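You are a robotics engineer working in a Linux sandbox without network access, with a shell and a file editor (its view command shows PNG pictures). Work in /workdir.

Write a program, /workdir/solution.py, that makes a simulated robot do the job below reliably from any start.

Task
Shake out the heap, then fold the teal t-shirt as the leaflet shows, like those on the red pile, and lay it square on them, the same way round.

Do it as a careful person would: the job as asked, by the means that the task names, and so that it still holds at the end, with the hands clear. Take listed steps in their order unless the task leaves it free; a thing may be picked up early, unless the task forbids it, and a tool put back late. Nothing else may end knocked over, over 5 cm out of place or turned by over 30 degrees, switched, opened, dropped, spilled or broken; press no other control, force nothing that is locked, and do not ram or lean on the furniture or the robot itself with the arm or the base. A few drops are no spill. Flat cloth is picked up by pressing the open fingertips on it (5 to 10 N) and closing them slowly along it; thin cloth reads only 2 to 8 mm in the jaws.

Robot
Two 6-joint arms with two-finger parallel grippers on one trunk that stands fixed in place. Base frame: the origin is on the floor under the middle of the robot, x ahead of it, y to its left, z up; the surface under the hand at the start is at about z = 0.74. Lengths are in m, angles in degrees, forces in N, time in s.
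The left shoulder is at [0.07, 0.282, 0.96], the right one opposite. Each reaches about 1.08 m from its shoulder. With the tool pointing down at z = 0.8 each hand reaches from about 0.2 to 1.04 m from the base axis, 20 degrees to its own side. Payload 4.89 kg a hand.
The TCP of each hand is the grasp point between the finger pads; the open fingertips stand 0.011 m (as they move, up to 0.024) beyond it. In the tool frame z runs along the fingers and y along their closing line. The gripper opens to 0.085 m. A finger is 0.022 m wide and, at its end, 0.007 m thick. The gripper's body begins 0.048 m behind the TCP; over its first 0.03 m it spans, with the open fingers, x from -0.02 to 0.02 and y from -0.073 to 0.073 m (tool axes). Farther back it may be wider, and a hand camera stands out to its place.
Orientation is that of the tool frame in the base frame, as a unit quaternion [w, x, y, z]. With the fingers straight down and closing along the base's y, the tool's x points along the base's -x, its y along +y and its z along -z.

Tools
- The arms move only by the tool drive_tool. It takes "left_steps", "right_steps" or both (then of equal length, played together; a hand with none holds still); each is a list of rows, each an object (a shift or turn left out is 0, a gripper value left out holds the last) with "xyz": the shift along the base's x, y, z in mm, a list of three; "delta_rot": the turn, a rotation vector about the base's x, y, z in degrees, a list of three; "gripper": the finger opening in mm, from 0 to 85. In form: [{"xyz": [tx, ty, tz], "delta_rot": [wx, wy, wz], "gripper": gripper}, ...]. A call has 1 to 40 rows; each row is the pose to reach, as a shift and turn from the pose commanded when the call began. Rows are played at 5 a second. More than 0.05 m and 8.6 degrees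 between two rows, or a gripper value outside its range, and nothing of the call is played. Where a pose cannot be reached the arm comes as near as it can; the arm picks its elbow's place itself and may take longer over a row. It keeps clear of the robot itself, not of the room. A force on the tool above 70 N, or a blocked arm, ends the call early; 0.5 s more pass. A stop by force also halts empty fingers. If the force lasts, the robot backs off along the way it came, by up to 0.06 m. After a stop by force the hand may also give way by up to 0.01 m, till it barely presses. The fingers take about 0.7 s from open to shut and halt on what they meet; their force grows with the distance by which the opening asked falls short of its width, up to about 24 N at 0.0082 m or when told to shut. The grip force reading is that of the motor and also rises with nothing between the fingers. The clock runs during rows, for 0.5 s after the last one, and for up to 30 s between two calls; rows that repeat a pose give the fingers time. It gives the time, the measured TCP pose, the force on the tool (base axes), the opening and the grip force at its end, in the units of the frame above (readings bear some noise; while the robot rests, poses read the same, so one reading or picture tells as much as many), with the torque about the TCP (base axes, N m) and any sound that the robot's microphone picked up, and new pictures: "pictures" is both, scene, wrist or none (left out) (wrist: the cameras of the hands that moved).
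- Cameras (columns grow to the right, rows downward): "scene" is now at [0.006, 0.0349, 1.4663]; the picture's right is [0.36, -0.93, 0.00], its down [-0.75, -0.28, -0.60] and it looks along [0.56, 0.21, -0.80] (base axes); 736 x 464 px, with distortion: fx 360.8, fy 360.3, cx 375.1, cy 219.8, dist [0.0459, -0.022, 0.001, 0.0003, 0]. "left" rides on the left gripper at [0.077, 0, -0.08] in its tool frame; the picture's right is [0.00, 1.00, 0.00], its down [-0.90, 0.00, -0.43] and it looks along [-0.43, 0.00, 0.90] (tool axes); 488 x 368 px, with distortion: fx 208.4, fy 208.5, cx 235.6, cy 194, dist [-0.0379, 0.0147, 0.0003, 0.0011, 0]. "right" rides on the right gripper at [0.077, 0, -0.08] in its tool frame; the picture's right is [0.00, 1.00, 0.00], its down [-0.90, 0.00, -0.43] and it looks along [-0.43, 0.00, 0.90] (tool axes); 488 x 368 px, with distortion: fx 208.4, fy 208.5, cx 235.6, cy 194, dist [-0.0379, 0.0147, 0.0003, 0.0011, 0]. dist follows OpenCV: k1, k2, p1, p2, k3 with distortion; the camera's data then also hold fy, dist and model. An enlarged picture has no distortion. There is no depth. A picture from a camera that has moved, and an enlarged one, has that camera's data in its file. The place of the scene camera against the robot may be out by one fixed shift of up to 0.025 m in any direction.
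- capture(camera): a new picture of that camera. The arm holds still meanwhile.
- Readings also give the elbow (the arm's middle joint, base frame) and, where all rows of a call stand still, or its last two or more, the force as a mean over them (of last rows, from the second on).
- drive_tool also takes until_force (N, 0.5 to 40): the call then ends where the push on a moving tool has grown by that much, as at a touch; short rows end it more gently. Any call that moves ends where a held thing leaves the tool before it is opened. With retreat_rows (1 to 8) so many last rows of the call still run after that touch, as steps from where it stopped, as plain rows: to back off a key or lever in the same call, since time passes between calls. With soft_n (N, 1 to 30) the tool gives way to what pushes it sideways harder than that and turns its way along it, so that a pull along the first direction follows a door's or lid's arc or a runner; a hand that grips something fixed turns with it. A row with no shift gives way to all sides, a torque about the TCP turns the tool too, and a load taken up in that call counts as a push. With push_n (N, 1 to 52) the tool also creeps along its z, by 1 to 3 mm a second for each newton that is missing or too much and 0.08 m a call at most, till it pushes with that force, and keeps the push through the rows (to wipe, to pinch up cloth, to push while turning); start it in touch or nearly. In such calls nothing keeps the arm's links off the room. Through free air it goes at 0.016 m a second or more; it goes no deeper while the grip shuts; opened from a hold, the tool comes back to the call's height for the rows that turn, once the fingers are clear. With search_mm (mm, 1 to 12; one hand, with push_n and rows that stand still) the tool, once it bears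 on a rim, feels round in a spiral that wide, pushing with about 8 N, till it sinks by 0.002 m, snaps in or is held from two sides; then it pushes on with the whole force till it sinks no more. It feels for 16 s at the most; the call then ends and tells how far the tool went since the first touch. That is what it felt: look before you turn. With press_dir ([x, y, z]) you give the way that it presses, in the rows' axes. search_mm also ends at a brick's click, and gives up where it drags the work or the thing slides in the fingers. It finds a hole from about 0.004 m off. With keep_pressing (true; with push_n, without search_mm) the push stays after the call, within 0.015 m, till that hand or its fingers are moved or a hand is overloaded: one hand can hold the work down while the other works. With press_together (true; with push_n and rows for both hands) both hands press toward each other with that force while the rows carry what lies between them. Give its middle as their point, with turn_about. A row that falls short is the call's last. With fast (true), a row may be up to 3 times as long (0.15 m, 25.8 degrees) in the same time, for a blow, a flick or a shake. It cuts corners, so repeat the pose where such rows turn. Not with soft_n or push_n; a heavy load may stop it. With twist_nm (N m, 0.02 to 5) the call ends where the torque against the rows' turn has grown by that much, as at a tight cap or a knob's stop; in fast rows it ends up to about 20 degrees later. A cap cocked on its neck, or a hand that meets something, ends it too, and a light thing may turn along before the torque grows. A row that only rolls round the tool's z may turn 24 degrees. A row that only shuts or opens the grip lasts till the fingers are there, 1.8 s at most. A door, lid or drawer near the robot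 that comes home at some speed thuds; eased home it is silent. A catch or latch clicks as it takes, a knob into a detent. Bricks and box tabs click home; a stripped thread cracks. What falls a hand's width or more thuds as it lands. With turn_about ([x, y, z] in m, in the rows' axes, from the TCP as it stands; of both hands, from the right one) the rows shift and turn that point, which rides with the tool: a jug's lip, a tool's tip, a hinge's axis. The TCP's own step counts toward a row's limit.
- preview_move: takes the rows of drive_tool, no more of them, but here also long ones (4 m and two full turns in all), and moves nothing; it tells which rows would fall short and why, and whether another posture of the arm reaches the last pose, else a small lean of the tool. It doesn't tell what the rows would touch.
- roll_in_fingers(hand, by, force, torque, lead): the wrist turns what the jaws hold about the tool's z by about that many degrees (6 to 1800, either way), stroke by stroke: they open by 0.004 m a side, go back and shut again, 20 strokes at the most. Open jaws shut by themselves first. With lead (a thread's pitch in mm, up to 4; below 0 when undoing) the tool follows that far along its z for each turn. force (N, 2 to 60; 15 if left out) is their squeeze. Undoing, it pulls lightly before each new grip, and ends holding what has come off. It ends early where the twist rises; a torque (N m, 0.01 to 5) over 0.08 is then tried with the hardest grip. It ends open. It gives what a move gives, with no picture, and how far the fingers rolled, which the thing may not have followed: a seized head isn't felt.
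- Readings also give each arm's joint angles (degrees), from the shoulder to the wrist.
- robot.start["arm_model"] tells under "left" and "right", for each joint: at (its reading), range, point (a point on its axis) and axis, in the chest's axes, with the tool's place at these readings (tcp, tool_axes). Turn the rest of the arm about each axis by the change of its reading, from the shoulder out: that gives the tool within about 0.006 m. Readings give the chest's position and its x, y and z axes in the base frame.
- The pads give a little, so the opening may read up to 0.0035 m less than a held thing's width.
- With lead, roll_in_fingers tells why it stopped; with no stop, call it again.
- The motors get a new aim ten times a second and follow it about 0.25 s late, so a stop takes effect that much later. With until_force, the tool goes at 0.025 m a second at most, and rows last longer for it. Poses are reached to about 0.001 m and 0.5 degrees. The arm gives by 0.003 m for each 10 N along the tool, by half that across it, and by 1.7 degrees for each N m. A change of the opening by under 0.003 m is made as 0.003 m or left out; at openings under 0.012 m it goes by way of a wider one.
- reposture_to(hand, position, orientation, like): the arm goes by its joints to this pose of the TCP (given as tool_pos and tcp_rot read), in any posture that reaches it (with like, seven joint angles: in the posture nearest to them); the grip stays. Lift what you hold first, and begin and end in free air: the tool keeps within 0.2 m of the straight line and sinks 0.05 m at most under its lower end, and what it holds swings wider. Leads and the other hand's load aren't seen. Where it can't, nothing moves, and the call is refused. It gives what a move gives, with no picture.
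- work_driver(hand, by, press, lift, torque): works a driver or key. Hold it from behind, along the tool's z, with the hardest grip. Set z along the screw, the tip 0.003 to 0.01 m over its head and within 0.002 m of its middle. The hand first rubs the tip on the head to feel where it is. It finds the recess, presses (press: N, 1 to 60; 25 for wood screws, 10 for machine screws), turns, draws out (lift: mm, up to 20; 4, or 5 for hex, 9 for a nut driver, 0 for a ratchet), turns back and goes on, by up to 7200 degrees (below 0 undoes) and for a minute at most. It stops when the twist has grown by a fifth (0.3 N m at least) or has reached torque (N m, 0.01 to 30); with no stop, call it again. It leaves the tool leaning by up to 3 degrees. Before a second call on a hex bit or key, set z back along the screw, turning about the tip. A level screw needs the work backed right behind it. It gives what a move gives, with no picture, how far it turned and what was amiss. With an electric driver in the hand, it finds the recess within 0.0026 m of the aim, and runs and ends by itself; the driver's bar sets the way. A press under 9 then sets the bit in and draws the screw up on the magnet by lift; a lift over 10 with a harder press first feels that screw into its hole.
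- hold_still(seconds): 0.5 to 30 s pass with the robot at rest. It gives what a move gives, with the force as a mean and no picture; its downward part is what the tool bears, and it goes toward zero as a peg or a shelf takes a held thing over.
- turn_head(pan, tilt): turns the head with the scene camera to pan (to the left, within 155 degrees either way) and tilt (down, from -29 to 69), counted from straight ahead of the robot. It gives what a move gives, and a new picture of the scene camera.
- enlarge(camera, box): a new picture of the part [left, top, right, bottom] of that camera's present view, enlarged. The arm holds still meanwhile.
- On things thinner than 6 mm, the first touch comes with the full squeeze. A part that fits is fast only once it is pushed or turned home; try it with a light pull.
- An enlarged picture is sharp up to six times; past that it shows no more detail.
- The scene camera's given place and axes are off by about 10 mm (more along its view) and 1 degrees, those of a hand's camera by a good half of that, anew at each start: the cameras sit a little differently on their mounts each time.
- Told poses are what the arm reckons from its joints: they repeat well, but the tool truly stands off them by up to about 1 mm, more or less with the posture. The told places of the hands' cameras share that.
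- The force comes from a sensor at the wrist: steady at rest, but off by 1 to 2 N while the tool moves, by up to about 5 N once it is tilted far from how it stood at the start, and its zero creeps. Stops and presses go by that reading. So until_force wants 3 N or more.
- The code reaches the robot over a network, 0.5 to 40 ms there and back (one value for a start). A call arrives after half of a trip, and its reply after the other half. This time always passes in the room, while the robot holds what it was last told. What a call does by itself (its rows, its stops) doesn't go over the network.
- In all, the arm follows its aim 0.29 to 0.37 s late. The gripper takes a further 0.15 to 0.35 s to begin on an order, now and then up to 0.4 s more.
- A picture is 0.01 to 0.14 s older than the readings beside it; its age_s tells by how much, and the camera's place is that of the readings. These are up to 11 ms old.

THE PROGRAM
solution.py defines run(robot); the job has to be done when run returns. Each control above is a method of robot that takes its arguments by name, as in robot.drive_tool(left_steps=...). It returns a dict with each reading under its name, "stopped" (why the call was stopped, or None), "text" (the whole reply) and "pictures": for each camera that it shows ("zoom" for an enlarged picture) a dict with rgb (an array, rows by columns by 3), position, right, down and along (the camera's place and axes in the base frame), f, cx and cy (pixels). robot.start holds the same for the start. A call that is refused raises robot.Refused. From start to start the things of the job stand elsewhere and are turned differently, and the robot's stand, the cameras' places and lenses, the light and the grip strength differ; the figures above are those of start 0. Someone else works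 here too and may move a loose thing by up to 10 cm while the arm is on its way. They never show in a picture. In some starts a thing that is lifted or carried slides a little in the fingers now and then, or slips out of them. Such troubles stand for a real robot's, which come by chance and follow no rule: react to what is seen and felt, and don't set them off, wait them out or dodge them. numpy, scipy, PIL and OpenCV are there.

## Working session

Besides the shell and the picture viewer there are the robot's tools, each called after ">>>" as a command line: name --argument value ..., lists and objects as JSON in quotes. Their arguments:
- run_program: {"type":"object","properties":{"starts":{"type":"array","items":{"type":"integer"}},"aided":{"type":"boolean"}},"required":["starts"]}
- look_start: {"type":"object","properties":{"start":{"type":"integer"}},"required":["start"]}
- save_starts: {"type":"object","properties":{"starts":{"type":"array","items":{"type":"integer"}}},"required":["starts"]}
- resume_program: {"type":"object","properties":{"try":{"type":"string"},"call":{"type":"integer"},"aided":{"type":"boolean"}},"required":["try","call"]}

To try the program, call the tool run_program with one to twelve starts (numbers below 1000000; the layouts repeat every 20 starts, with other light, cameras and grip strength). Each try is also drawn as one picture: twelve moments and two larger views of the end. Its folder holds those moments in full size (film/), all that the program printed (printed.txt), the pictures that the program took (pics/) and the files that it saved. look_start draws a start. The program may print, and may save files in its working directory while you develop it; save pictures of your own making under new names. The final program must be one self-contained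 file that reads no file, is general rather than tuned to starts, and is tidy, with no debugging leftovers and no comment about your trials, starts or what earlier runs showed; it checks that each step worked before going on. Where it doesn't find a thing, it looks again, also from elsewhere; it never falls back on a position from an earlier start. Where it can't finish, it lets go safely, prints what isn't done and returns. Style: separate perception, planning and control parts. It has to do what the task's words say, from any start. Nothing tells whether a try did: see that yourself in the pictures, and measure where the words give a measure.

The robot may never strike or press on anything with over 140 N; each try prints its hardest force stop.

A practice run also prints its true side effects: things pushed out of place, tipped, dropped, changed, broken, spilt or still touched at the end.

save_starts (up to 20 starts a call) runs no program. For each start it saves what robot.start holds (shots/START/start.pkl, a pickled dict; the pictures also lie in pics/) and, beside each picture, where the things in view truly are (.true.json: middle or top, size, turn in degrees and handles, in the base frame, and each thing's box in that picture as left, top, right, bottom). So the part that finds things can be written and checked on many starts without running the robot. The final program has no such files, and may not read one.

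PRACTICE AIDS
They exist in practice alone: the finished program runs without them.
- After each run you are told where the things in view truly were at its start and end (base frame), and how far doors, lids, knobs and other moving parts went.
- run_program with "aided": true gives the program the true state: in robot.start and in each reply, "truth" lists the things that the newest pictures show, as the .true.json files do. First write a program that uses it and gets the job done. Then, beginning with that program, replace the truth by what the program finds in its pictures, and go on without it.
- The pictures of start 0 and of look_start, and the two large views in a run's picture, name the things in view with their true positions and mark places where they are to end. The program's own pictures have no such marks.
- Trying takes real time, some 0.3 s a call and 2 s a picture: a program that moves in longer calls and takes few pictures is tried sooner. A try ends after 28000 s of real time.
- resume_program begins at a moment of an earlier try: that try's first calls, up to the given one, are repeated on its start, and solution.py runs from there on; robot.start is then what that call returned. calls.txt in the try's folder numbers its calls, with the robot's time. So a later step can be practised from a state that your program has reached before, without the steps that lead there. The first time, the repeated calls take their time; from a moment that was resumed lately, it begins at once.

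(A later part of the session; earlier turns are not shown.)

```bash
cd /workdir; cat src/d_plan.py src/e_control.py
```

```text
# ---------------------------------------------------------------- planning: what the arms can do

SIDE = {"left": 1, "right": -1}
ARM_BASE = {hand: np.array([0.06, 0.42 * side]) for hand, side in SIDE.items()}
SHOULDER_Z = 0.96
HAND_CAMERA = np.array([0.077, 0.0, -0.08])  # in the tool frame
LEAST_STRETCH, FULL_STRETCH = 0.156, 0.806
ARM_CLEARANCE = 0.072  # from the middle of the wrist's links to an obstacle
HOVER = 0.08
REST = {hand: Pose(np.array([0.55, 0.29 * side, 1.2]), attitude()) for hand, side in SIDE.items()}
ASIDE = {hand: Pose(np.array([0.35, 0.7 * side, 1.2]), attitude()) for hand, side in SIDE.items()}
SHOW_FINGERS = [((0.62, 0.36, 0.91), (0.38, -0.30, 0.91)), ((0.38, 0.34, 0.91), (0.36, -0.08, 0.91)),
                ((0.56, 0.34, 1.12), (0.60, 0.05, 0.91))]


def other(hand):
    return HANDS[1 - HANDS.index(hand)]


def over(xy, height):
    return at_height(xy, TABLE_Z + height)


def together(steps):
    """Turns a list of {hand: pose} into one way for each hand."""
    return {hand: [step[hand] for step in steps] for hand in steps[0]}


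def wrist_links(hand, pose):
    """The middles of an arm's last links, from the fourth joint on, and the heading of its plane."""
    along = pose.rot.apply([0, 0, 1])
    wrist = pose.tcp - 0.242 * along
    reach = wrist[:2] - ARM_BASE[hand]
    out = heading(azimuth(reach) + SIDE[hand] * math.degrees(math.asin(min(1.0, 0.134 / np.hypot(*reach)))))
    fourth = wrist - 0.1 * unit(np.cross(along, at_height(left_of(out), 0)))
    aside = SIDE[hand] * at_height(left_of(out), 0)
    return np.array([fourth, fourth + 0.09 * aside, fourth + 0.15 * aside, wrist, pose.tcp - 0.12 * along]), out


def stretch(hand, pose):
    """How far an arm has to stretch between its second and fourth joints for a pose."""
    links, out = wrist_links(hand, pose)
    return math.hypot((links[0, :2] - ARM_BASE[hand]) @ out, links[0, 2] - SHOULDER_Z)


def clearance(hand, pose, obstacle):
    return spatial.distance.cdist(wrist_links(hand, pose)[0], obstacle).min(initial=math.inf)


def within_reach(hand, pose, obstacle):
    """The same fingertips, with the wrist leant as little as the arm's reach and the room for it take."""
    directions = (azimuth(ARM_BASE[hand] - pose.tip[:2]), 180, 135, 90)
    for lean, toward in itertools.product(range(0, 61, 2), directions):
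        leant = replace(pose, rot=attitude(0, lean, toward) * attitude().inv() * pose.rot)
        if stretch(hand, leant) < FULL_STRETCH and clearance(hand, leant, obstacle) > ARM_CLEARANCE:
            return leant
    raise Spoiled("a place was out of reach")


def way_to_rest(hand, pose, rest):
    """Up and away, unwinding the wrist the way it was wound."""
    yaw = wrap(azimuth(pose.rot.apply([-1, 0, 0])), azimuth(pose.tip[:2] - ARM_BASE[hand]))
    between = at_height(0.7 * pose.tip + 0.3 * rest.tip, max(1.03, pose.tip[2]))
    return [Pose(between, attitude(yaw / 2)), rest]


def showing_pose(hand, spot, eye):
    """Shut fingers at a spot, turned so that the head camera sees their tips from the side."""
    ray = spot - eye
    steep = math.degrees(math.atan2(np.hypot(*ray[:2]), -ray[2]))
    return Pose(spot, attitude(azimuth(ray) - 90 * SIDE[hand], max(0.0, 60 - steep), azimuth(ray)), 0)


def viewing_pose(spot, yaw):
    """The hand camera right above a spot and looking down on it."""
    rot = attitude(yaw, 14, yaw)
    return Pose(at_height(spot, 1.13) - rot.apply(HAND_CAMERA - TIP * UP), rot, 85)


@dataclass
class Grasp:
    """A pinch at the cloth's edge: a point of the edge, the way out of the cloth, and the jaws."""
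    edge: np.ndarray
    outward: np.ndarray
    about: float = 0.0  # of the two yaws that shut the jaws along `outward`, the one nearer to this
    width: float = 0.030
    rim: float = 0.006  # cloth left under the outer fingertip

    @property
    def yaw(self):
        return wrap(azimuth(self.outward) - 90, self.about, 180)

    @property
    def spot(self):
        return self.edge - self.outward * (self.rim + self.width / 2)

    @property
    def held(self):
        """The point of the cloth that comes under the inner fingertip."""
        return self.edge - self.outward * (self.rim + self.width)

    def pose(self, height):
        return Pose(over(self.spot, height), attitude(self.yaw), self.width * 1000)

    def is_free(self, hand, scene, tried):
        """Whether the hand can get at the spot, and has not just failed there."""
        return (LEAST_STRETCH < stretch(hand, self.pose(0)) < FULL_STRETCH and scene.table.margin(self.edge) > 0
                and clearance(hand, self.pose(0), scene.obstacles) > ARM_CLEARANCE - 0.015
                and outside(scene.leaflet, self.spot) > 0.07 and outside(scene.pile, self.spot) > 0.025
                and all(np.linalg.norm(self.spot - spot) > 0.02 for spot in tried))


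# ---------------------------------------------------------------- planning: shaking out

SHIRT_LENGTH = HALF_PATTERN["neck"][0]
SHIRT_DIAGONAL = 0.53
HEM_HOLD = 0.14
HEM_DEPTH = SHIRT_LENGTH - 0.02  # how deep the shirt hangs from its hem
DRAG = 0.04


def corner_grasp(hand, outline, merit, scene, tried, yaw=0):
    """A pinch at the point of an outline with the most merit that the hand can get at, or None."""
    for tip in outline[np.argsort(-merit)[:len(outline) // 2]]:
        nearby = outline[np.linalg.norm(outline - tip, axis=1) < 0.04].mean(0)
        if np.linalg.norm(tip - nearby) < 0.002 or outside(outline, nearby) > 0:
            continue
        grasp = Grasp(tip, unit(tip - nearby), azimuth(tip - ARM_BASE[hand]) / 2 - SIDE[hand] * yaw, 0.036, 0.010)
        if grasp.is_free(hand, scene, tried):
            return grasp
    return None


def far_end(hand, outline, point, scene, tried):
    return corner_grasp(hand, outline, np.linalg.norm(outline - point[:2], axis=1), scene, tried)


def two_corners(outline, scene, tried):
    """Pinches at the corner that stands out farthest from the robot and at the end opposite it, or None."""
    aside = outline[:, 1] - middle_of(outline)[1]
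    merit = outline[:, 0] + 0.5 * np.abs(aside)
    hand = "left" if aside[np.argmax(merit)] > 0 else "right"
    first = corner_grasp(hand, outline, merit, scene, tried)
    second = first and far_end(other(hand), outline, first.edge, scene, tried)
    if not second or (first.spot - second.spot)[1] * SIDE[hand] < 0.15:
        return None
    return {hand: first, other(hand): second}


def hem_corners(outline, corner, scene, tried):
    """Pinches at a corner of the hem and at where the hem must end, or None."""
    ends = sorted(corner.world([[0, 0], [2 * HALF_PATTERN["hem"][1] + 0.02, 0]]), key=lambda xy: -xy[1])
    grasps = {hand: corner_grasp(hand, outline, -np.linalg.norm(outline - end, axis=1), scene, tried, 60)
              for hand, end in zip(HANDS, ends)}
    if all(grasps.values()):
        gap = grasps["left"].spot - grasps["right"].spot
        if gap[1] > 0.05 and 0.2 < np.linalg.norm(gap) < 0.34:
            return grasps
    return None


def sleeve_ends(outline, angle, scene, tried):
    """Pinches at the two sides of the chest of a roughly spread shirt with this heading, or None."""
    along = outline @ heading(angle)
    below = along < along.max() - 0.13
    grasps = {hand: corner_grasp(hand, outline, side * outline[:, 1] - below, scene, tried) for hand, side in SIDE.items()}
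    return grasps if all(grasps.values()) and grasps["left"].spot[1] - grasps["right"].spot[1] > 0.2 else None


def hem_grasps(hem, apart):
    """Two pinches on a hem, `apart` to either side of its middle, with the hand cameras outward."""
    across = left_of(heading(wrap(hem.angle, 0, 180)))
    return {hand: Grasp(hem.origin + side * apart * across, -heading(hem.angle), -90 * side)
            for hand, side in SIDE.items()}


def spread_line(scene):
    """The y at which the spread shirt lies clear of the pile and the leaflet."""
    return min(max(scene.left_of_things(0.285, 0.25), 0.05), scene.table.left - 0.28)


def near_end(scene):
    """The x at which the spread shirt begins."""
    return max(scene.table.near + 0.035, 0.29)


def hem_line(scene, onward):
    """The x at which the hem is let go after a lay away from the robot (onward 1) or toward it (-1)."""
    if onward > 0:
        ridge = scene.leaflet_face[np.argmax(scene.leaflet_face @ [0, 1, 1])]
        nearest = max(scene.table.near, 0.2) + HEM_DEPTH + DRAG
        return max(nearest, min(near_end(scene) + HEM_DEPTH, ridge[0] - 0.07))
    base_x, base_y = ARM_BASE["left"]
    clear_of_base = base_x + math.sqrt(max(0.0, 0.27 ** 2 - (base_y - spread_line(scene) - HEM_HOLD) ** 2))
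    return max(near_end(scene) + 0.02, clear_of_base + 0.045)


def trail_way(scene):
    """Lifts the shirt by one point, then lays it down in a long trail across the table."""
    x = max(scene.table.near + 0.24, 0.45)
    end = min(max(scene.left_of_things(0.04, -1.0), -0.14) + SHIRT_DIAGONAL + 0.03, scene.table.left - 0.07)
    return [Pose(over((x, end - back * SHIRT_DIAGONAL), rise * SHIRT_DIAGONAL + 0.03), attitude())
            for back, rise in ((0.96, 1.05), (0.94, 0.9), (0.47, 0.37), (0.0, 0.0))]


def curtain(x, y, height, span, yaw):
    """Both hands side by side, `span` apart; each is turned outward by `yaw`."""
    return {hand: Pose(over((x, y + side * span / 2), height), attitude(-yaw * side)) for hand, side in SIDE.items()}


def lay_steps(start, end, y, depth, span, yaw):
    """Lets cloth that hangs `depth` deep touch down at x = start and draws it out to x = end."""
    return [curtain(start + share * (end - start), y, rise * depth + 0.022, span, yaw)
            for share, rise in ((0.0, 1.02), (0.14, 0.87), (0.55, 0.38), (0.93, 0.02), (1.0, 0.0))]


def hem_lay_ways(x, onward, span, scene):
    """Rests the sleeves on the shirt's back first, so that they come on top when it is laid on its front."""
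    y, end = spread_line(scene), hem_line(scene, onward)
    back = [curtain(x + onward * ahead, y, rise * HEM_DEPTH + 0.022, span, 90)
            for ahead, rise in ((0.14, 1.02), (-0.14, 0.4), (-0.16, 0.75))]
    return together(back), together(lay_steps(end - onward * (HEM_DEPTH + DRAG), end, y, HEM_DEPTH, span, 90))


def stroke_way(start, end, yaw, heights):
    """Shut fingers pass just over the cloth, which lays down whatever stands up."""
    places = [(start, 0.06), (start, heights[0]), (end, heights[1]), (end + 0.01 * unit(end - start), 0.07)]
    return [Pose(over(xy, height), attitude(yaw), 0) for xy, height in places]


# ---------------------------------------------------------------- planning: folding

FOLD_U = 0.205
HEM_APART = 0.074
FOLD_ARC = [(0.15, 0.30, 0.0), (0.35, 0.62, 0.2), (0.5, 0.75, 0.45), (0.7, 0.60, 0.7), (0.88, 0.30, 0.9), (1.0, 0.0, 1.0)]
FOLDING_Y = 0.10  # both hands reach the left side of a shirt that lies no farther left
CUFF_STROKE = (0.018, 0.014)  # the fingertips' heights at the start and the end of a stroke
HEM_STROKES = [(0.03, 0.021), (0.025, 0.018), (0.022, 0.017)]


def right_side(angle):
    """The side (+1 its left, -1 its right) that a shirt with this heading has on the robot's right."""
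    return -1 if abs(wrap(angle)) < 90 else 1


def folding_shift(shirt, scene):
    """How to draw the shirt once its right side is folded in, or None.

    That brings the other side into both hands' reach, and unrolls a sleeve that lies tucked under it.
    """
    x, y = shirt.frame.world([SHIRT_LENGTH / 2, 0])
    goal = max(scene.left_of_things(0.13, 0.15), FOLDING_Y - (0.16 if shirt.tucked else 0.04))
    if y < max(goal + 0.02, goal if shirt.tucked else FOLDING_Y):
        return None
    return np.array([min(0.0, near_end(scene) + SHIRT_LENGTH / 2 - x), goal - y])


@dataclass
class Flap:
    """A pinched part of the shirt and the line that it is folded over."""
    grasp: Grasp
    line: Frame  # heads across the fold line, the way the flap goes
    short: float  # what the bend and the pinch take up
    lean: float
    height: float

    def mirrored(self, xy):
        return self.line.world(self.line.local(xy) * [-1, 1])

    @property
    def outward(self):
        return self.mirrored(self.grasp.edge + self.grasp.outward) - self.mirrored(self.grasp.edge)

    @property
    def turn(self):
        return wrap(azimuth(self.outward) - azimuth(self.grasp.outward), 0, 180)

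    def way(self):
        """Over the fold line in an arc; the jaws turn to the mirror image of their line."""
        radius = -self.line.local(self.grasp.held)[0]
        travel = self.line.turn([2 * radius - self.short, 0])
        return [Pose(over(self.grasp.spot + travel * share, rise * radius + self.height * share),
                     attitude(self.grasp.yaw + self.turn * share, self.lean * tilt, azimuth(self.outward)), 0)
                for share, rise, tilt in FOLD_ARC]

    def stroke(self, heights):
        edge = self.mirrored(self.grasp.edge)
        return stroke_way(edge - 0.07 * self.outward, edge + 0.005 * self.outward, self.grasp.yaw + self.turn, heights)


def cuff_grasp(shirt, side):
    """A pinch where the outline crosses the sleeve's middle line."""
    sleeve = Frame(shirt.frame.world([0.34, 0.15 * side]), shirt.frame.angle + 113 * side)
    out, aside = sleeve.local(shirt.outline).T
    k = np.argmin(np.abs(aside) + (out < -0.05))
    along = unit(np.subtract(*shirt.outline.take([k + 8, k - 8], axis=0, mode="wrap")))
    return Grasp(shirt.outline[k], left_of(along) * np.sign(left_of(along) @ heading(sleeve.angle)))


def side_flaps(shirt, side):
    """The cuff's and the hem corner's flap by hand; the hand on that side takes the farther one."""
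    line = Frame(shirt.frame.world([0, side * FOLD_V]), shirt.frame.angle - 90 * side)
    corner = shirt.corners["hem", side] + shirt.frame.turn([0.016, 0])
    sleeve = Flap(cuff_grasp(shirt, side), line, 0.014, 25, 0.02)
    hem = Flap(Grasp(corner, shirt.frame.turn([0, side])), line, 0.006, 15, 0.02)
    own = "left" if shirt.frame.turn([0, side])[1] > 0 else "right"
    sleeve_hand = own if sleeve.grasp.edge[0] > hem.grasp.edge[0] else other(own)
    return {sleeve_hand: sleeve, other(sleeve_hand): hem}


def hem_flaps(strip):
    hem = Frame((strip.corners["hem", 1] + strip.corners["hem", -1]) / 2, strip.frame.angle)
    line = Frame(strip.frame.world([FOLD_U, 0]), strip.frame.angle)
    return {hand: Flap(grasp, line, 0.004, 8, 0.026) for hand, grasp in hem_grasps(hem, HEM_APART).items()}


def hem_stroke_ways(hem, heights):
    """Strokes toward the collar over a hem that has been folded up; its frame heads for the collar."""
    return {hand: stroke_way(grasp.edge + 0.085 * grasp.outward, grasp.edge - 0.005 * grasp.outward, grasp.yaw, heights)
            for hand, grasp in hem_grasps(hem, HEM_APART).items()}


def release_way(pose, onward):
    """Strokes on over the tab that was held, so that it falls flat."""
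    return [pose.moved(at_height(reach * onward, rise)) for reach, rise in ((0.02, 0.006), (0.045, 0.016), (0.045, 0.06))]


# ---------------------------------------------------------------- planning: turning over

PILE_HEIGHT = 0.042
PACKET_SIZE = (0.222, 0.185)
SCOOP_LEAN, SCOOP_SKEW, SCOOP_OPENING = 54.0, 15.0, 0.042
SCOOP_INSIDE = (-0.005, -0.001, 0.003, 0.006)
SCOOP_U = 0.16  # from the packet's folded end
LAY_HEIGHT, LAY_SKEW = 0.02, 10.0
LAY_END = 0.11
# How far ahead of the pile's folded end the hands begin the lay, and where their wrists lean; the best first.
LAY_CHOICES = list(itertools.product((0.015, 0.025, 0.04, 0.06), (75, 65, 55, 45)))
BODY_MARGIN = 0.015
TWIST_LAG, TWIST_BACK = 13.0, 10.0
RELEASE_OPENING = 22
COLLAR_POINTS = np.array([0.047, -0.047])
SMOOTHING = [(0.078, 1.1), (0.025, 0.6)]
SMOOTHING_HEIGHT = 0.017


def turning_angle(y):
    """The packet's heading at which both wrists are farthest from their limits."""
    return 180.5 + 115 * y


def turning_place(scene):
    """Where the packet has room on both sides, with its collar toward the robot."""
    y = max(scene.left_of_things(0.2, 0.16), 0.03)
    return Frame(np.array([max(0.555, scene.table.near + 0.2), y]), turning_angle(y))


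def swing_way(start, goal):
    """Open fingers turn the packet beyond the goal, since it lags, and then back, which untwists its top."""
    turn, shift = wrap(goal.angle - start.angle, 90), goal.origin - start.origin
    beyond, back = (np.clip(turn / 30, -1, 1) * angle for angle in (TWIST_LAG, TWIST_BACK))
    shares = np.linspace(0, 1, 2 + int(max(abs(turn + beyond) / 8, np.linalg.norm(shift) / 0.015)))
    steps = [(share, share * (turn + beyond)) for share in shares] + [(1, turn + beyond - k * back) for k in (0, 0.5, 1, 1)]
    return [Pose(over(start.origin + share * shift, 0.002), attitude(40 - turn / 2 + yaw), 85) for share, yaw in steps]


def is_placed(packet, scene):
    goal = turning_place(scene)
    return abs(wrap(goal.angle - packet.frame.angle)) < 8 and np.linalg.norm(goal.origin - packet.frame.origin) < 0.025


def side_hold(frame, hand, u, v, height, roll, toward):
    """Fingers that point in from a packet's side and are rolled about themselves: 0 before the turn, 180 after."""
    side = SIDE[hand]
    return Pose(over(frame.world([u, side * v]), height),
                attitude(frame.angle - side * (180 - roll), SCOOP_LEAN, frame.angle + side * toward), 0)


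@dataclass
class Scoop:
    """A grip on a packet's side by its faces: the lower finger slides under it along the table."""
    packet: Box
    hand: str

    @property
    def frame(self):
        """Lies on the folded end and heads away from the collar."""
        return Frame(self.packet.frame.world([-self.packet.length / 2, 0]), wrap(self.packet.frame.angle - 180))

    def pose(self, inside, height, opening=SCOOP_OPENING):
        """The pose with the lower fingertip `inside` the edge and `height` over the table."""
        side, middle = SIDE[self.hand], self.packet.frame
        skew = SCOOP_SKEW + side * wrap(turning_angle(middle.origin[1]) - middle.angle)
        edge = side_hold(self.frame, self.hand, -SCOOP_U, self.packet.width / 2, height, skew, 90 + skew)
        inward = at_height(-heading(self.frame.angle + side * (90 + skew)), 0)
        up = inward * math.cos(math.radians(SCOOP_LEAN)) + UP * math.sin(math.radians(SCOOP_LEAN))
        shorter = edge.rot.apply([0, 0, 0.013 * (opening / 0.085) ** 2.2])
        return edge.moved(inward * inside + up * (opening / 2 + 0.007) + shorter, opening * 1000)

    def approach(self):
        angle, side = self.frame.angle, SIDE[self.hand]
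        halfway = attitude(angle - 90 * side, SCOOP_LEAN / 2, angle + 90 * side)
        return [replace(self.pose(-0.03, 0.16), rot=halfway), self.pose(-0.015, 0.06)]

    def way_in(self, floor):
        return [self.pose(inside, floor) for inside in SCOOP_INSIDE]


@dataclass
class Hold:
    """The packet between both hands: half their distance, and how deep it hangs from them."""
    half: float
    depth: float

    def poses(self, frame, u, height, roll, toward):
        return {hand: side_hold(frame, hand, u, self.half, height, roll, toward) for hand in HANDS}

    def lift(self, frame):
        """Raises the collar end until the packet hangs."""
        d, skew = self.depth + 0.01, SCOOP_SKEW
        steps = [(-0.88 * d, 0.38 * d, skew + 15, 90 + 0.8 * skew), (-0.66 * d, 0.75 * d, skew + 35, 90 + 0.5 * skew),
                 (-0.46 * d, 1.05 * d, 70, 90), (-0.46 * d, d + PILE_HEIGHT + 0.05, 90, 90)]
        return together([self.poses(frame, *step) for step in steps])

    def touching(self, frame, ahead, toward, above=0.0):
        """The folded end hangs down on the pile's."""
        return self.poses(frame, ahead - LAY_END, PILE_HEIGHT + self.depth - 0.005 + above, 185, toward)

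    def carry_and_lay(self, pile, ahead, toward):
        """The way to over the pile, and the way on which the packet rolls down toward the pile's collar."""
        beside = Frame(pile.origin + [0.12, 0.16], pile.angle)
        end = self.depth - LAY_END
        steps = [(ahead + 0.027 - LAY_END, PILE_HEIGHT + self.depth - 0.025, 180, toward + 3),
                 (end - 0.022, PILE_HEIGHT + LAY_HEIGHT + 0.025, 180 - LAY_SKEW, 90 - LAY_SKEW),
                 (end, PILE_HEIGHT + LAY_HEIGHT, 180 - LAY_SKEW, 90 - LAY_SKEW)]
        return (together([self.touching(frame, ahead, toward, 0.02) for frame in (beside, pile)]),
                together([self.touching(pile, ahead, toward), *(self.poses(pile, *step) for step in steps)]))


def smoothing_ways(pile, points):
    """Fingertips on the shoulders, then on the chest, draw the front so that the collar's points come to their places."""
    ways = {hand: [] for hand in HANDS}
    for hand, point, goal in zip(HANDS, points, COLLAR_POINTS):
        start, travel = np.clip(SIDE[hand] * point + 0.015, 0.04, 0.07), np.clip(SIDE[hand] * (goal - point), -0.025, 0.025)
        for u, share in SMOOTHING:
            end = start + share * travel
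            ways[hand] += [side_hold(pile.frame, hand, u, v, PILE_HEIGHT + SMOOTHING_HEIGHT + rise, 180, 90)
                           for v, rise in ((start, 0.045), (start, 0), (start, 0), (end, 0), (end, 0), (end, 0.045))]
    return ways


# ---------------------------------------------------------------- control: arms and cameras

class Arms:
    """Moves the two hands through poses given in the base frame."""

    def __init__(self, robot):
        self.robot = robot
        self.reading = robot.start
        self.obstacles = np.zeros((0, 3))  # points that the wrists keep clear of

    def pose(self, hand):
        w, x, y, z = self.reading[hand + "_tcp_rot"]
        rot = Rotation.from_quat([x, y, z, w])
        return Pose(np.array(self.reading[hand + "_tool_pos"]) + rot.apply([0, 0, TIP]), rot)

    def holds(self, hand, least=0.0006):
        return least < self.reading[hand + "_opening"] < 0.018

    def check_hold(self, hands, when):
        if not all(self.holds(hand) for hand in hands):
            raise Spoiled(f"the shirt was not in the fingers {when}")

    def _steps(self, tracks):
        steps = {}
        for hand, track in tracks.items():
            now, rows = self.pose(hand), []
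            for pose in track:
                rows.append({"xyz": ((pose.tcp - now.tcp) * 1000).tolist(),
                             "delta_rot": (pose.rot * now.rot.inv()).as_rotvec(degrees=True).tolist()})
                if pose.grip is not None:
                    rows[-1]["gripper"] = float(pose.grip)
            steps[hand + "_steps"] = rows
        return steps

    def play(self, tracks, **options):
        """Plays one pose a row; False if the robot stopped early."""
        for first in range(0, len(next(iter(tracks.values()))), 40):
            part = {hand: track[first:first + 40] for hand, track in tracks.items()}
            try:
                self.reading = self.robot.drive_tool(**self._steps(part), **options)
            except self.robot.Refused as refusal:
                raise Spoiled(f"a move was refused: {refusal}") from refusal
            if self.reading["stopped"]:
                return False
        return True

    def tracks(self, ways, stride, twist):
        """Rows that lead the hands together through their waypoints in even steps."""
        now = {hand: self.pose(hand) for hand in ways}
        tracks = {hand: [] for hand in ways}
        for goals in zip(*ways.values()):
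            goals = dict(zip(ways, goals))
            turns = {hand: (goals[hand].rot * now[hand].rot.inv()).as_rotvec() for hand in ways}
            count = max(1, *(math.ceil(max(np.linalg.norm(goals[hand].tcp - now[hand].tcp) / stride,
                                           math.degrees(np.linalg.norm(turns[hand])) / twist) - 1e-6)
                             for hand in ways))
            for hand, goal in goals.items():
                for share in np.arange(1, count + 1) / count:
                    tracks[hand].append(Pose(now[hand].tip + share * (goal.tip - now[hand].tip),
                                             Rotation.from_rotvec(share * turns[hand]) * now[hand].rot, goal.grip))
            now = goals
        return tracks

    def reachable(self, ways):
        return {hand: [within_reach(hand, pose, self.obstacles) for pose in (way if isinstance(way, list) else [way])]
                for hand, way in ways.items()}

    def could_follow(self, ways):
        """Asks the robot, without moving, whether the hands can go through these waypoints."""
        reply = self.robot.preview_move(**self._steps(self.tracks(self.reachable(ways), 0.08, 20.0)))
        return not any(f"{hand} hand would fall short" in reply for hand in ways)

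    def attempt(self, ways, speed):
        """Goes through waypoints at about `speed` m/s; True if the last ones were reached."""
        ways = self.reachable(ways)
        fast = speed > 0.225
        tracks = self.tracks(ways, speed / 5, 20.0 if fast else 8.0)
        return self.play(tracks, fast=fast) and all(self.is_at(hand, way[-1]) for hand, way in ways.items())

    def move(self, ways, speed):
        if not self.attempt(ways, speed):
            raise Spoiled("a hand did not get where it had to go")

    def is_at(self, hand, goal):
        now = self.pose(hand)
        return np.linalg.norm(now.tip - goal.tip) < 0.015 and (now.rot * goal.rot.inv()).magnitude() < 0.15

    def rise(self, hands, height, speed=0.3):
        self.attempt({hand: self.pose(hand).moved(height * UP) for hand in hands}, speed)

    def rest(self, hands=HANDS, poses=REST):
        """Both hands at once; if they block each other, the one that has crossed over goes first."""
        away = [hand for hand in hands if not self.is_at(hand, poses[hand])]
        if not away or self.attempt({hand: way_to_rest(hand, self.pose(hand), poses[hand]) for hand in away}, 0.65):
            return
        order = sorted(hands, key=lambda hand: SIDE[hand] * self.pose(hand).tip[1])
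        for hand in order[1:]:
            self.attempt({hand: ASIDE[hand]}, 0.4)
        for hand in order:
            self.attempt({hand: poses[hand]}, 0.4)

    def set_grip(self, hands, opening):
        self.play({hand: [replace(self.pose(hand), grip=opening)] for hand in hands})

    def pinch(self, widths, force=7.5):
        """Presses the open fingertips on the cloth and shuts them along it."""
        self.play({hand: [replace(self.pose(hand), grip=grip) for grip in (width, width, 0)]
                   for hand, width in widths.items()}, push_n=force, press_dir=[0, 0, -1])

    def tauten(self, widest, step, slack):
        """Draws the hands apart until the cloth between them pulls, then eases off; gives their distance."""
        gap = self.pose("left").tip - self.pose("right").tip
        apart = at_height(unit(gap[:2]), 0)
        shifts = np.arange(step, max(2 * step, (widest - np.linalg.norm(gap)) / 2), step)
        self.play({hand: [self.pose(hand).moved(side * shift * apart) for shift in shifts]
                   for hand, side in SIDE.items()}, until_force=3)
        self.play({hand: [self.pose(hand).moved(-side * slack * apart)] for hand, side in SIDE.items()})
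        return np.linalg.norm(self.pose("left").tip - self.pose("right").tip)

    def shake(self, hands, swing):
        self.play({hand: [within_reach(hand, self.pose(hand).moved(share * np.array(swing)), self.obstacles)
                          for share in (1, -0.7, 1, -0.7, 0, 0)] for hand in hands}, fast=True)
        self.check_hold(hands, "after shaking")


class Eyes:
    """The head camera, calibrated on the robot's own fingertips, and the hand cameras."""

    def __init__(self, robot):
        self.robot = robot
        self.error = np.zeros(6)
        self.wide = None

    def aim(self, pan):
        self.wide = self.robot.turn_head(pan=pan, tilt=50)["pictures"]["scene"]

    def whole(self):
        return View(self.robot.capture(camera="scene")["pictures"]["scene"], self.error)

    def around(self, points):
        box = View(self.wide, self.error).box_around(points)
        return View(self.robot.enlarge(camera="scene", box=box)["pictures"]["zoom"], self.error)

    def from_hand(self, hand):
        return View(self.robot.capture(camera=hand)["pictures"][hand])

    def calibrate(self, arms):
        sightings, self.error = [], np.zeros(6)
        for spots in 2 * SHOW_FINGERS:
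            if len(sightings) >= 5:
                break
            arms.attempt({hand: showing_pose(hand, np.array(spot), self.wide["position"])
                          for hand, spot in zip(HANDS, spots)}, 0.6)
            arms.set_grip(HANDS, 0)
            for hand in HANDS:
                pose = arms.pose(hand)
                view = self.around(pose.tip + 0.07 * np.vstack([np.eye(3), -np.eye(3)]))
                found = find_fingertip(view, pose)
                if found:
                    sightings.append((view.picture, pose, *found))
        if len(sightings) < 3:
            raise Trouble("the head camera does not see the fingertips")
        self.error = fit_mount_error(sightings)
```

```bash
cd /workdir; cat src/f_job.py
```

```text
# ---------------------------------------------------------------- control: the job

MOST_STEPS = 45
MOST_SMOOTHINGS = 4
HEAD_PANS = (3, 28, -22)
FLAT_MISFIT = 0.018
PACKET_SLACK = 0.003
SMOOTH_SHARE, CREASED_SHARE = 0.012, 0.035


class Job:
    """Looks at the shirt before each step, and does what its shape then calls for."""

    def __init__(self, robot):
        self.arms, self.eyes = Arms(robot), Eyes(robot)
        self.scene = None
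        self.view = None
        self.pile = None      # the pile's rectangle as the hand camera measured it
        self.folds = 0        # folds begun since the shirt lay flat
        self.heading = 0.0    # where its collar points
        self.lays = []        # by which holds it was laid since it was last folded
        self.strokes = 0      # strokes over the hem since it was folded up
        self.failures = 0     # spoiled steps in a row
        self.tried = []       # spots that were pinched since the shirt was last lifted
        self.done = False

    def do(self):
        self.survey()
        for _ in range(MOST_STEPS):
            try:
                self.step()
                self.failures, self.tried = 0, []
            except Spoiled:
                self.failures += 1
                self.let_go()
            if self.done:
                return
        raise Trouble("too many steps went wrong")

    def step(self):
        outline = self.look(0.02 if self.folds == 3 else 0.003)
        shape = self.recognise(outline)
        if shape is None or self.failures >= 3:
            self.shake_out(outline)
        elif self.folds < 2:
            self.fold_side(shape)
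        elif self.folds == 2:
            self.fold_hem(shape)
        elif self.strokes < len(HEM_STROKES) and crease_share(self.view, shape) > SMOOTH_SHARE:
            self.stroke_hem(Frame(shape.frame.world([shape.length / 2 - 0.035, 0]), shape.frame.angle))
        elif not is_placed(shape, self.scene):
            self.swing_round(shape)
        elif not self.pile:
            self.measure_pile()
        else:
            self.turn_onto_pile(shape)

    def recognise(self, outline):
        """The shirt's neat shape after the last fold or, if that did not come off, before it; else None."""
        for self.folds in sorted({self.folds, max(self.folds - 1, 0), 0}, reverse=True):
            shape = self.as_packet(outline) if self.folds == 3 else self.as_flat(outline)
            if shape:
                self.heading = shape.frame.angle
                return shape
        return None

    def as_flat(self, outline):
        right = right_side(self.heading)
        shirt = fit_pattern(outline, [right, -right][:self.folds], [self.heading] if self.folds else (0, 180))
        if self.folds:
            return shirt if shirt.misfit < FLAT_MISFIT + 0.004 else None
        sleeve_will_do = right_side(shirt.frame.angle) not in shirt.tucked or self.lays[-2:] == ["hem", "hem"]
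        flat = shirt.misfit < FLAT_MISFIT and sleeve_will_do
        return shirt if flat and abs(wrap(shirt.frame.angle, 0, 180)) < 20 and print_share(self.view) < 0.005 else None

    def as_packet(self, outline):
        packet = fit_box(outline, self.heading)
        sized = (np.abs(np.subtract((packet.length, packet.width), PACKET_SIZE) - (0.01, 0)) < (0.03, 0.02)).all()
        mendable = self.strokes < len(HEM_STROKES) or crease_share(self.view, packet) < CREASED_SHARE
        return packet if sized and packet.beyond(outline) < 0.015 and mendable else None

    # ---- looking

    def survey(self):
        """Finds the table, the leaflet, the pile and the shirt, from other head poses if need be."""
        for pan in HEAD_PANS:
            self.eyes.aim(pan)
            self.eyes.calibrate(self.arms)
            for poses in (REST, ASIDE):
                self.arms.rest(poses=poses)
                view = self.eyes.whole()
                table = find_table(view)
                scene = Scene(table, find_leaflet(view, table), find_pile(view, table))
                if scene.pile is not None and find_shirt(view, scene, TABLE_Z) is not None:
                    self.scene, self.pile = scene, None
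                    return
        raise Trouble("the teal shirt or the red pile is nowhere in sight")

    def look(self, height=0.003, hands=HANDS):
        """The shirt's outline as it lies now, seen with the given hands out of the way."""
        self.arms.rest(hands)
        view = self.eyes.whole()
        if len(hands) == 2:
            self.update_scene(view)
        rough = find_shirt(view, self.scene, TABLE_Z + height)
        if rough is not None:
            self.view = self.eyes.around([over(xy + margin, 0) for xy in rough[::5] for margin in (-0.04, 0.04)])
            outline = find_shirt(self.view, self.scene, TABLE_Z + height)
            return rough if outline is None else outline
        self.let_go()
        self.survey()
        raise Spoiled("the shirt was out of sight")

    def update_scene(self, view):
        table, pile = self.scene.table, find_pile(view, self.scene.table)
        if pile is None or area_of(pile) < 0.03:
            pile = self.scene.pile
        if spatial.distance.directed_hausdorff(pile, self.scene.pile)[0] > 0.008:
            self.pile = None
        self.scene = Scene(table, find_leaflet(view, table), pile)
        self.arms.obstacles = self.scene.obstacles

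    def measure(self, spot, mask, height):
        """Outlines of a colour's patch near a spot, from the right hand's camera turned both ways."""
        outlines = []
        for yaw in (-80, 100):
            pose = viewing_pose(spot, yaw)
            self.arms.move({"right": [replace(pose, rot=attitude(10)), pose] if yaw > 0 else pose}, 0.6)
            self.view = self.eyes.from_hand("right")
            found = [o for o in blobs(self.view, mask(self.view), TABLE_Z + height, 0.015)
                     if np.linalg.norm(o.mean(0) - spot) < 0.16]
            if not found:
                raise Spoiled("the hand camera did not see the top of the pile")
            outlines.append(found[0])
        return outlines

    def measure_pile(self):
        outlines = self.measure(middle_of(self.scene.pile), red_mask, PILE_HEIGHT - 0.01)
        self.pile = Box(mean_frame([fit_box(o, collar_heading(o)).frame for o in outlines]), *PACKET_SIZE)

    # ---- taking and leaving

    def pinch(self, grasps, height):
        """Gives the hands whose pinch came up empty."""
        self.arms.move({hand: grasp.pose(HOVER) for hand, grasp in grasps.items()}, 0.5)
        self.arms.move({hand: grasp.pose(height) for hand, grasp in grasps.items()}, 0.15)
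        self.arms.pinch({hand: grasp.width * 1000 for hand, grasp in grasps.items()})
        return [hand for hand in grasps if not self.arms.holds(hand)]

    def take(self, grasps):
        """Pinches crumpled cloth; where the fingers come up empty, once more, wider and farther in."""
        self.tried += [grasp.spot for grasp in grasps.values()]
        empty = self.pinch(grasps, 0.005)
        if empty:
            self.arms.rise(empty, HOVER)
            self.pinch({hand: replace(grasps[hand], width=0.05, rim=grasps[hand].rim + 0.012) for hand in empty}, 0.002)
        self.arms.check_hold(grasps, "after a pinch")

    def take_by_top(self, hand, spot):
        """Comes down on a heap until it bears, and grips what is under the fingers."""
        self.arms.move({hand: Pose(over(spot, 0.16), attitude(), 50)}, 0.5)
        self.arms.move({hand: Pose(over(spot, 0.07), attitude(), 50)}, 0.2)
        self.arms.play({hand: [Pose(over(spot, height), attitude()) for height in (0.035, 0.0)]}, until_force=3)
        self.arms.set_grip([hand], 0)
        self.arms.check_hold([hand], "after a grip on the heap")

    def leave(self, hands):
        self.arms.set_grip(hands, 45)
        self.arms.rise(hands, 0.1)

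    def let_go(self):
        """Sets down whatever the hands hold on the free part of the table, and clears away."""
        holding = [hand for hand in HANDS if self.arms.holds(hand)]
        tips = np.array([self.arms.pose(hand).tip for hand in holding])
        if holding and self.scene and tips[:, 2].max() > TABLE_Z + 0.05:
            self.arms.rest([hand for hand in HANDS if hand not in holding], ASIDE)
            shift = at_height([self.scene.table.near + 0.25, spread_line(self.scene)] - tips.mean(0)[:2], 0)
            self.arms.attempt({hand: self.arms.pose(hand).moved(shift + max(0, 0.98 - tip[2]) * UP)
                               for hand, tip in zip(holding, tips)}, 0.2)
            self.arms.attempt({hand: replace(self.arms.pose(hand), tip=over(self.arms.pose(hand).tip, 0.08))
                               for hand in holding}, 0.2)
        low = [hand for hand in HANDS if self.arms.pose(hand).tip[2] < 0.95]
        self.arms.set_grip(HANDS, 45)
        if low:
            self.arms.rise(low, 0.1, 0.2)
            self.arms.rest(low)
        self.arms.rest()

    # ---- shaking out

    def shake_out(self, outline):
        """One round of shaking and laying, by the best hold that the shirt offers.

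        Hung by its sleeves, the shirt frees its hem; hung by its hem, it can be laid flat on its front.
        """
        self.folds = 0
        hem, corner = find_hem(outline), find_hem_corner(self.view, outline)
        spread = area_of(outline) > 0.055
        hem_is_creased = self.lays[-1:] == ["hem corners"] or self.lays[-2:] == ["hem", "hem"]
        if spread and hem_is_creased and (grasps := sleeve_ends(outline, self.heading, self.scene, self.tried)):
            self.take(grasps)
            self.lay_by_corners()
        elif hem and abs(wrap(hem.angle, 0, 180)) < 50 and self.are_free(grasps := hem_grasps(hem, HEM_HOLD)):
            self.lay_by_hem(grasps, "hem")
        elif spread and corner and (grasps := hem_corners(outline, corner, self.scene, self.tried)):
            self.lay_by_hem(grasps, "hem corners")
        elif spread and (grasps := two_corners(outline, self.scene, self.tried)):
            self.take(grasps)
            self.lay_by_corners()
        else:
            self.find_two_ends(outline)
            self.lay_by_corners()

    def are_free(self, grasps):
        return all(grasp.is_free(hand, self.scene, self.tried) for hand, grasp in grasps.items())

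    def trail(self, hand):
        """Lifts what the hand holds, shakes it, and lays it down drawn out."""
        top, *down = trail_way(self.scene)
        start = self.arms.pose(hand).tip
        self.arms.move({hand: [Pose(over(0.7 * start + 0.3 * top.tip, 0.33), attitude()), top]}, 0.35)
        self.arms.shake([hand], (0, 0, -0.055))
        self.arms.move({hand: down}, 0.3)
        self.arms.check_hold([hand], "at the end of a trail")
        self.tried = []

    def take_far_end(self, hand, outline, point):
        grasp = far_end(hand, outline, point, self.scene, self.tried)
        if not grasp:
            raise Spoiled("no end of the shirt was in reach")
        self.take({hand: grasp})

    def find_two_ends(self, outline):
        """What trails farthest behind a held point is a corner: gets one such into each hand."""
        centre = outline.mean(0)
        hand = "left" if centre[1] > -0.1 else "right"
        if hand == "right":
            self.arms.rest(["left"], ASIDE)
        self.take_by_top(hand, centre)
        self.trail(hand)
        held = self.arms.pose(hand).tip
        self.leave([hand])
        self.arms.rest([hand])
        self.take_far_end("left", self.look(), held)
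        self.trail("left")
        self.take_far_end("right", self.look(hands=["right"]), self.arms.pose("left").tip)

    def hang(self, x, depth, widest, yaw):
        """Raises the shirt between both hands, draws it taut and shakes it; gives the hands' distance."""
        span = np.linalg.norm(self.arms.pose("left").tip - self.arms.pose("right").tip) - 0.02
        self.arms.rise(HANDS, 0.08, 0.22)
        self.arms.move(curtain(x, spread_line(self.scene), depth + 0.07, min(span, widest - 0.05), yaw), 0.3)
        span = self.arms.tauten(widest, 0.005, 0.008)
        self.arms.shake(HANDS, (0.04, 0, 0.04))
        return span

    def lay_by_corners(self):
        depth, end = 0.34, max(self.scene.table.near + 0.07, 0.35)
        span = self.hang(end + 0.6 * depth, depth, SHIRT_DIAGONAL, 0)
        self.arms.move(together(lay_steps(end + depth + DRAG, end, spread_line(self.scene), depth, span, 0)), 0.3)
        self.leave(HANDS)
        self.lays.append("corners")

    def lay_by_hem(self, grasps, hold):
        """Hangs the shirt by its hem, sees which way it faces, and lays it on its front."""
        x, y = near_end(self.scene) + 0.22, spread_line(self.scene)
        self.take(grasps)
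        span = self.hang(x, HEM_DEPTH, 2 * HEM_HOLD + 0.02, 90)
        self.view = self.eyes.around([over((x, y + aside), height) for aside in (-0.27, 0.27) for height in (0.04, 0.52)])
        onward = -1 if print_share(self.view) > 0.008 else 1
        for ways in hem_lay_ways(x, onward, span, self.scene):
            self.arms.move(ways, 0.3)
        self.arms.check_hold(HANDS, "when it was laid down")
        self.arms.set_grip(HANDS, 22)
        self.arms.move({hand: release_way(self.arms.pose(hand), np.array([onward, 0])) for hand in HANDS}, 0.15)
        self.heading = azimuth([-onward, 0])
        self.lays.append(hold)

    # ---- folding

    def fold(self, flaps, height, least):
        """Pinches again where the jaws read less than `least`, which means that layers are missing."""
        thin = list(flaps)
        for again in (False, True):
            if again:
                self.arms.set_grip(thin, 30)
            self.pinch({hand: flaps[hand].grasp for hand in thin}, height)
            thin = [hand for hand in thin if not self.arms.holds(hand, least)]
            if not thin:
                break
        self.arms.check_hold(flaps, "after a pinch")
        self.folds, self.lays = self.folds + 1, []
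        self.arms.move({hand: flap.way() for hand, flap in flaps.items()}, 0.17)
        self.arms.check_hold(flaps, "at the end of a fold")
        self.arms.set_grip(flaps, 22)
        self.arms.move({hand: release_way(self.arms.pose(hand), heading(flap.line.angle))
                        for hand, flap in flaps.items()}, 0.12)

    def fold_side(self, shirt):
        """Folds in the side on the robot's right first; the other once both hands can reach it."""
        right = right_side(shirt.frame.angle)
        if self.folds and (shift := folding_shift(shirt, self.scene)) is not None:
            self.draw_right(shirt, right, shift)
            return
        flaps = side_flaps(shirt, -right if self.folds else right)
        self.fold(flaps, 0.005, 0.001)
        hand, sleeve = next(iter(flaps.items()))
        self.arms.move({hand: sleeve.stroke(CUFF_STROKE)}, 0.12)

    def draw_right(self, shirt, side, shift):
        """Presses on the folded right side with both hands and draws the shirt toward it."""
        spots = sorted((shirt.frame.world([u, 0.055 * side]) for u in (0.11, 0.33)), key=lambda xy: xy[0])
        poses = {hand: Pose(over(spot, 0.006), attitude(), 25) for hand, spot in zip(HANDS, spots)}
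        self.arms.move({hand: pose.moved(HOVER * UP, 25) for hand, pose in poses.items()}, 0.5)
        self.arms.move(poses, 0.15)
        self.arms.play({hand: [self.arms.pose(hand).moved(at_height(share * shift, 0)) for share in np.linspace(0, 1, 10)]
                        for hand in HANDS}, push_n=4)
        self.arms.rise(HANDS, HOVER)

    def fold_hem(self, strip):
        self.strokes = 0
        self.fold(hem_flaps(strip), 0.007, 0.0029)
        self.stroke_hem(Frame(strip.frame.world([2 * FOLD_U, 0]), strip.frame.angle))

    def stroke_hem(self, hem):
        """Each stroke goes a little lower than the one before."""
        ways = hem_stroke_ways(hem, HEM_STROKES[self.strokes])
        self.strokes += 1
        self.arms.move({hand: way[0] for hand, way in ways.items()}, 0.4)
        self.arms.move(ways, 0.1)

    # ---- turning over

    def swing_round(self, packet):
        """Presses the open fingers on the packet and turns it on the table till both hands can scoop it."""
        goal = turning_place(self.scene)
        way = swing_way(packet.frame, goal)
        self.arms.move({"right": way[0].moved(HOVER * UP, 85)}, 0.5)
        self.arms.move({"right": way[0]}, 0.15)
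        self.heading = goal.angle
        self.arms.play({"right": way}, push_n=4)
        self.arms.rise(["right"], HOVER)

    def scoop_up(self, packet):
        scoops = {hand: Scoop(packet, hand) for hand in HANDS}
        self.arms.move({hand: scoop.approach() for hand, scoop in scoops.items()}, 0.5)
        self.arms.move({hand: scoop.pose(-0.015, 0.006) for hand, scoop in scoops.items()}, 0.15)
        self.arms.play({hand: [scoop.pose(-0.015, -0.006)] for hand, scoop in scoops.items()}, until_force=3)
        touch = np.mean([self.arms.pose(hand).tip[2] - scoop.pose(0, 0).tip[2] for hand, scoop in scoops.items()])
        height = np.clip(touch + 0.0007, -0.001, 0.002)
        self.arms.play({hand: scoop.way_in(height) for hand, scoop in scoops.items()})
        self.arms.set_grip(HANDS, 0)
        self.arms.check_hold(HANDS, "after scooping")
        half = self.arms.tauten(packet.width - 0.02, 0.0015, PACKET_SLACK) / 2
        frame = scoops["left"].frame
        return frame, Hold(half, -np.mean([frame.local(self.arms.pose(hand).tip)[0] for hand in HANDS]))

    def choose_lay(self, hold):
        """The best carry and lay that keep the hands clear of the robot's own shoulder."""
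        for ahead, toward in LAY_CHOICES:
            carry, lay = hold.carry_and_lay(self.pile.frame, ahead - BODY_MARGIN, toward)
            if self.arms.could_follow({hand: carry[hand] + lay[hand] for hand in HANDS}):
                return hold.carry_and_lay(self.pile.frame, ahead, toward)
        raise Trouble("the hands cannot get over the pile")

    def turn_onto_pile(self, packet):
        frame, hold = self.scoop_up(packet)
        self.folds = 0
        self.arms.move(hold.lift(frame), 0.2)
        carry, lay = self.choose_lay(hold)
        self.arms.move(carry, 0.22)
        self.arms.check_hold(HANDS, "over the pile")
        self.arms.move(lay, 0.13)
        self.slip_out()
        self.inspect(self.smooth())

    def slip_out(self):
        """Draws the loosened fingers out sideways."""
        self.arms.set_grip(HANDS, RELEASE_OPENING)
        outward = {hand: heading(self.pile.frame.angle + side * (90 - LAY_SKEW)) for hand, side in SIDE.items()}
        ways = {hand: [self.arms.pose(hand).moved(at_height(reach * way, rise))
                       for reach, rise in ((0.05, 0.004), (0.06, 0.06))] for hand, way in outward.items()}
        if not self.arms.attempt(ways, 0.06):
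            self.arms.move(ways, 0.06)

    def smooth(self):
        """Spreads the gathered front until the collar lies open in the middle; gives the shirt's last outlines."""
        points = 0.7 * COLLAR_POINTS
        for _ in range(MOST_SMOOTHINGS):
            ways = smoothing_ways(self.pile, points)
            self.arms.move({hand: [way[0].moved(0.04 * UP, 0), way[0]] for hand, way in ways.items()}, 0.4)
            self.arms.move(ways, 0.1)
            self.arms.rest()
            outlines = self.measure(self.pile.frame.origin, teal_mask, PILE_HEIGHT + 0.016)
            self.arms.rest()
            points = np.mean([collar_points(outline, self.pile.frame) for outline in outlines], 0)
            if points[0] - points[1] > 0.083 and abs(points.mean()) < 0.008:
                break
        return outlines

    def inspect(self, outlines):
        """Checks that the shirt lies square on the pile with its print on top."""
        pile = self.pile
        corners = np.mean([fit_box(outline, pile.frame.angle).corners() for outline in outlines], 0)
        off = np.abs(pile.frame.local(corners) - pile.frame.local(pile.corners())).max()
        bare = sum(map(area_of, blobs(self.view, red_mask(self.view), TABLE_Z + PILE_HEIGHT, 0.0)))
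        if off > 0.022 or bare > 0.006:
            raise Spoiled("the shirt did not lie square on the pile")
        if print_share(self.view) < 0.04:
            raise Spoiled("the print did not show")
        self.done = True


def run(robot):
    job = Job(robot)
    try:
        job.do()
    except Trouble as trouble:
        job.let_go()
        print(f"Not done: the shirt is not {'' if job.folds == 3 else 'folded or '}neatly on the pile ({trouble}).")
```

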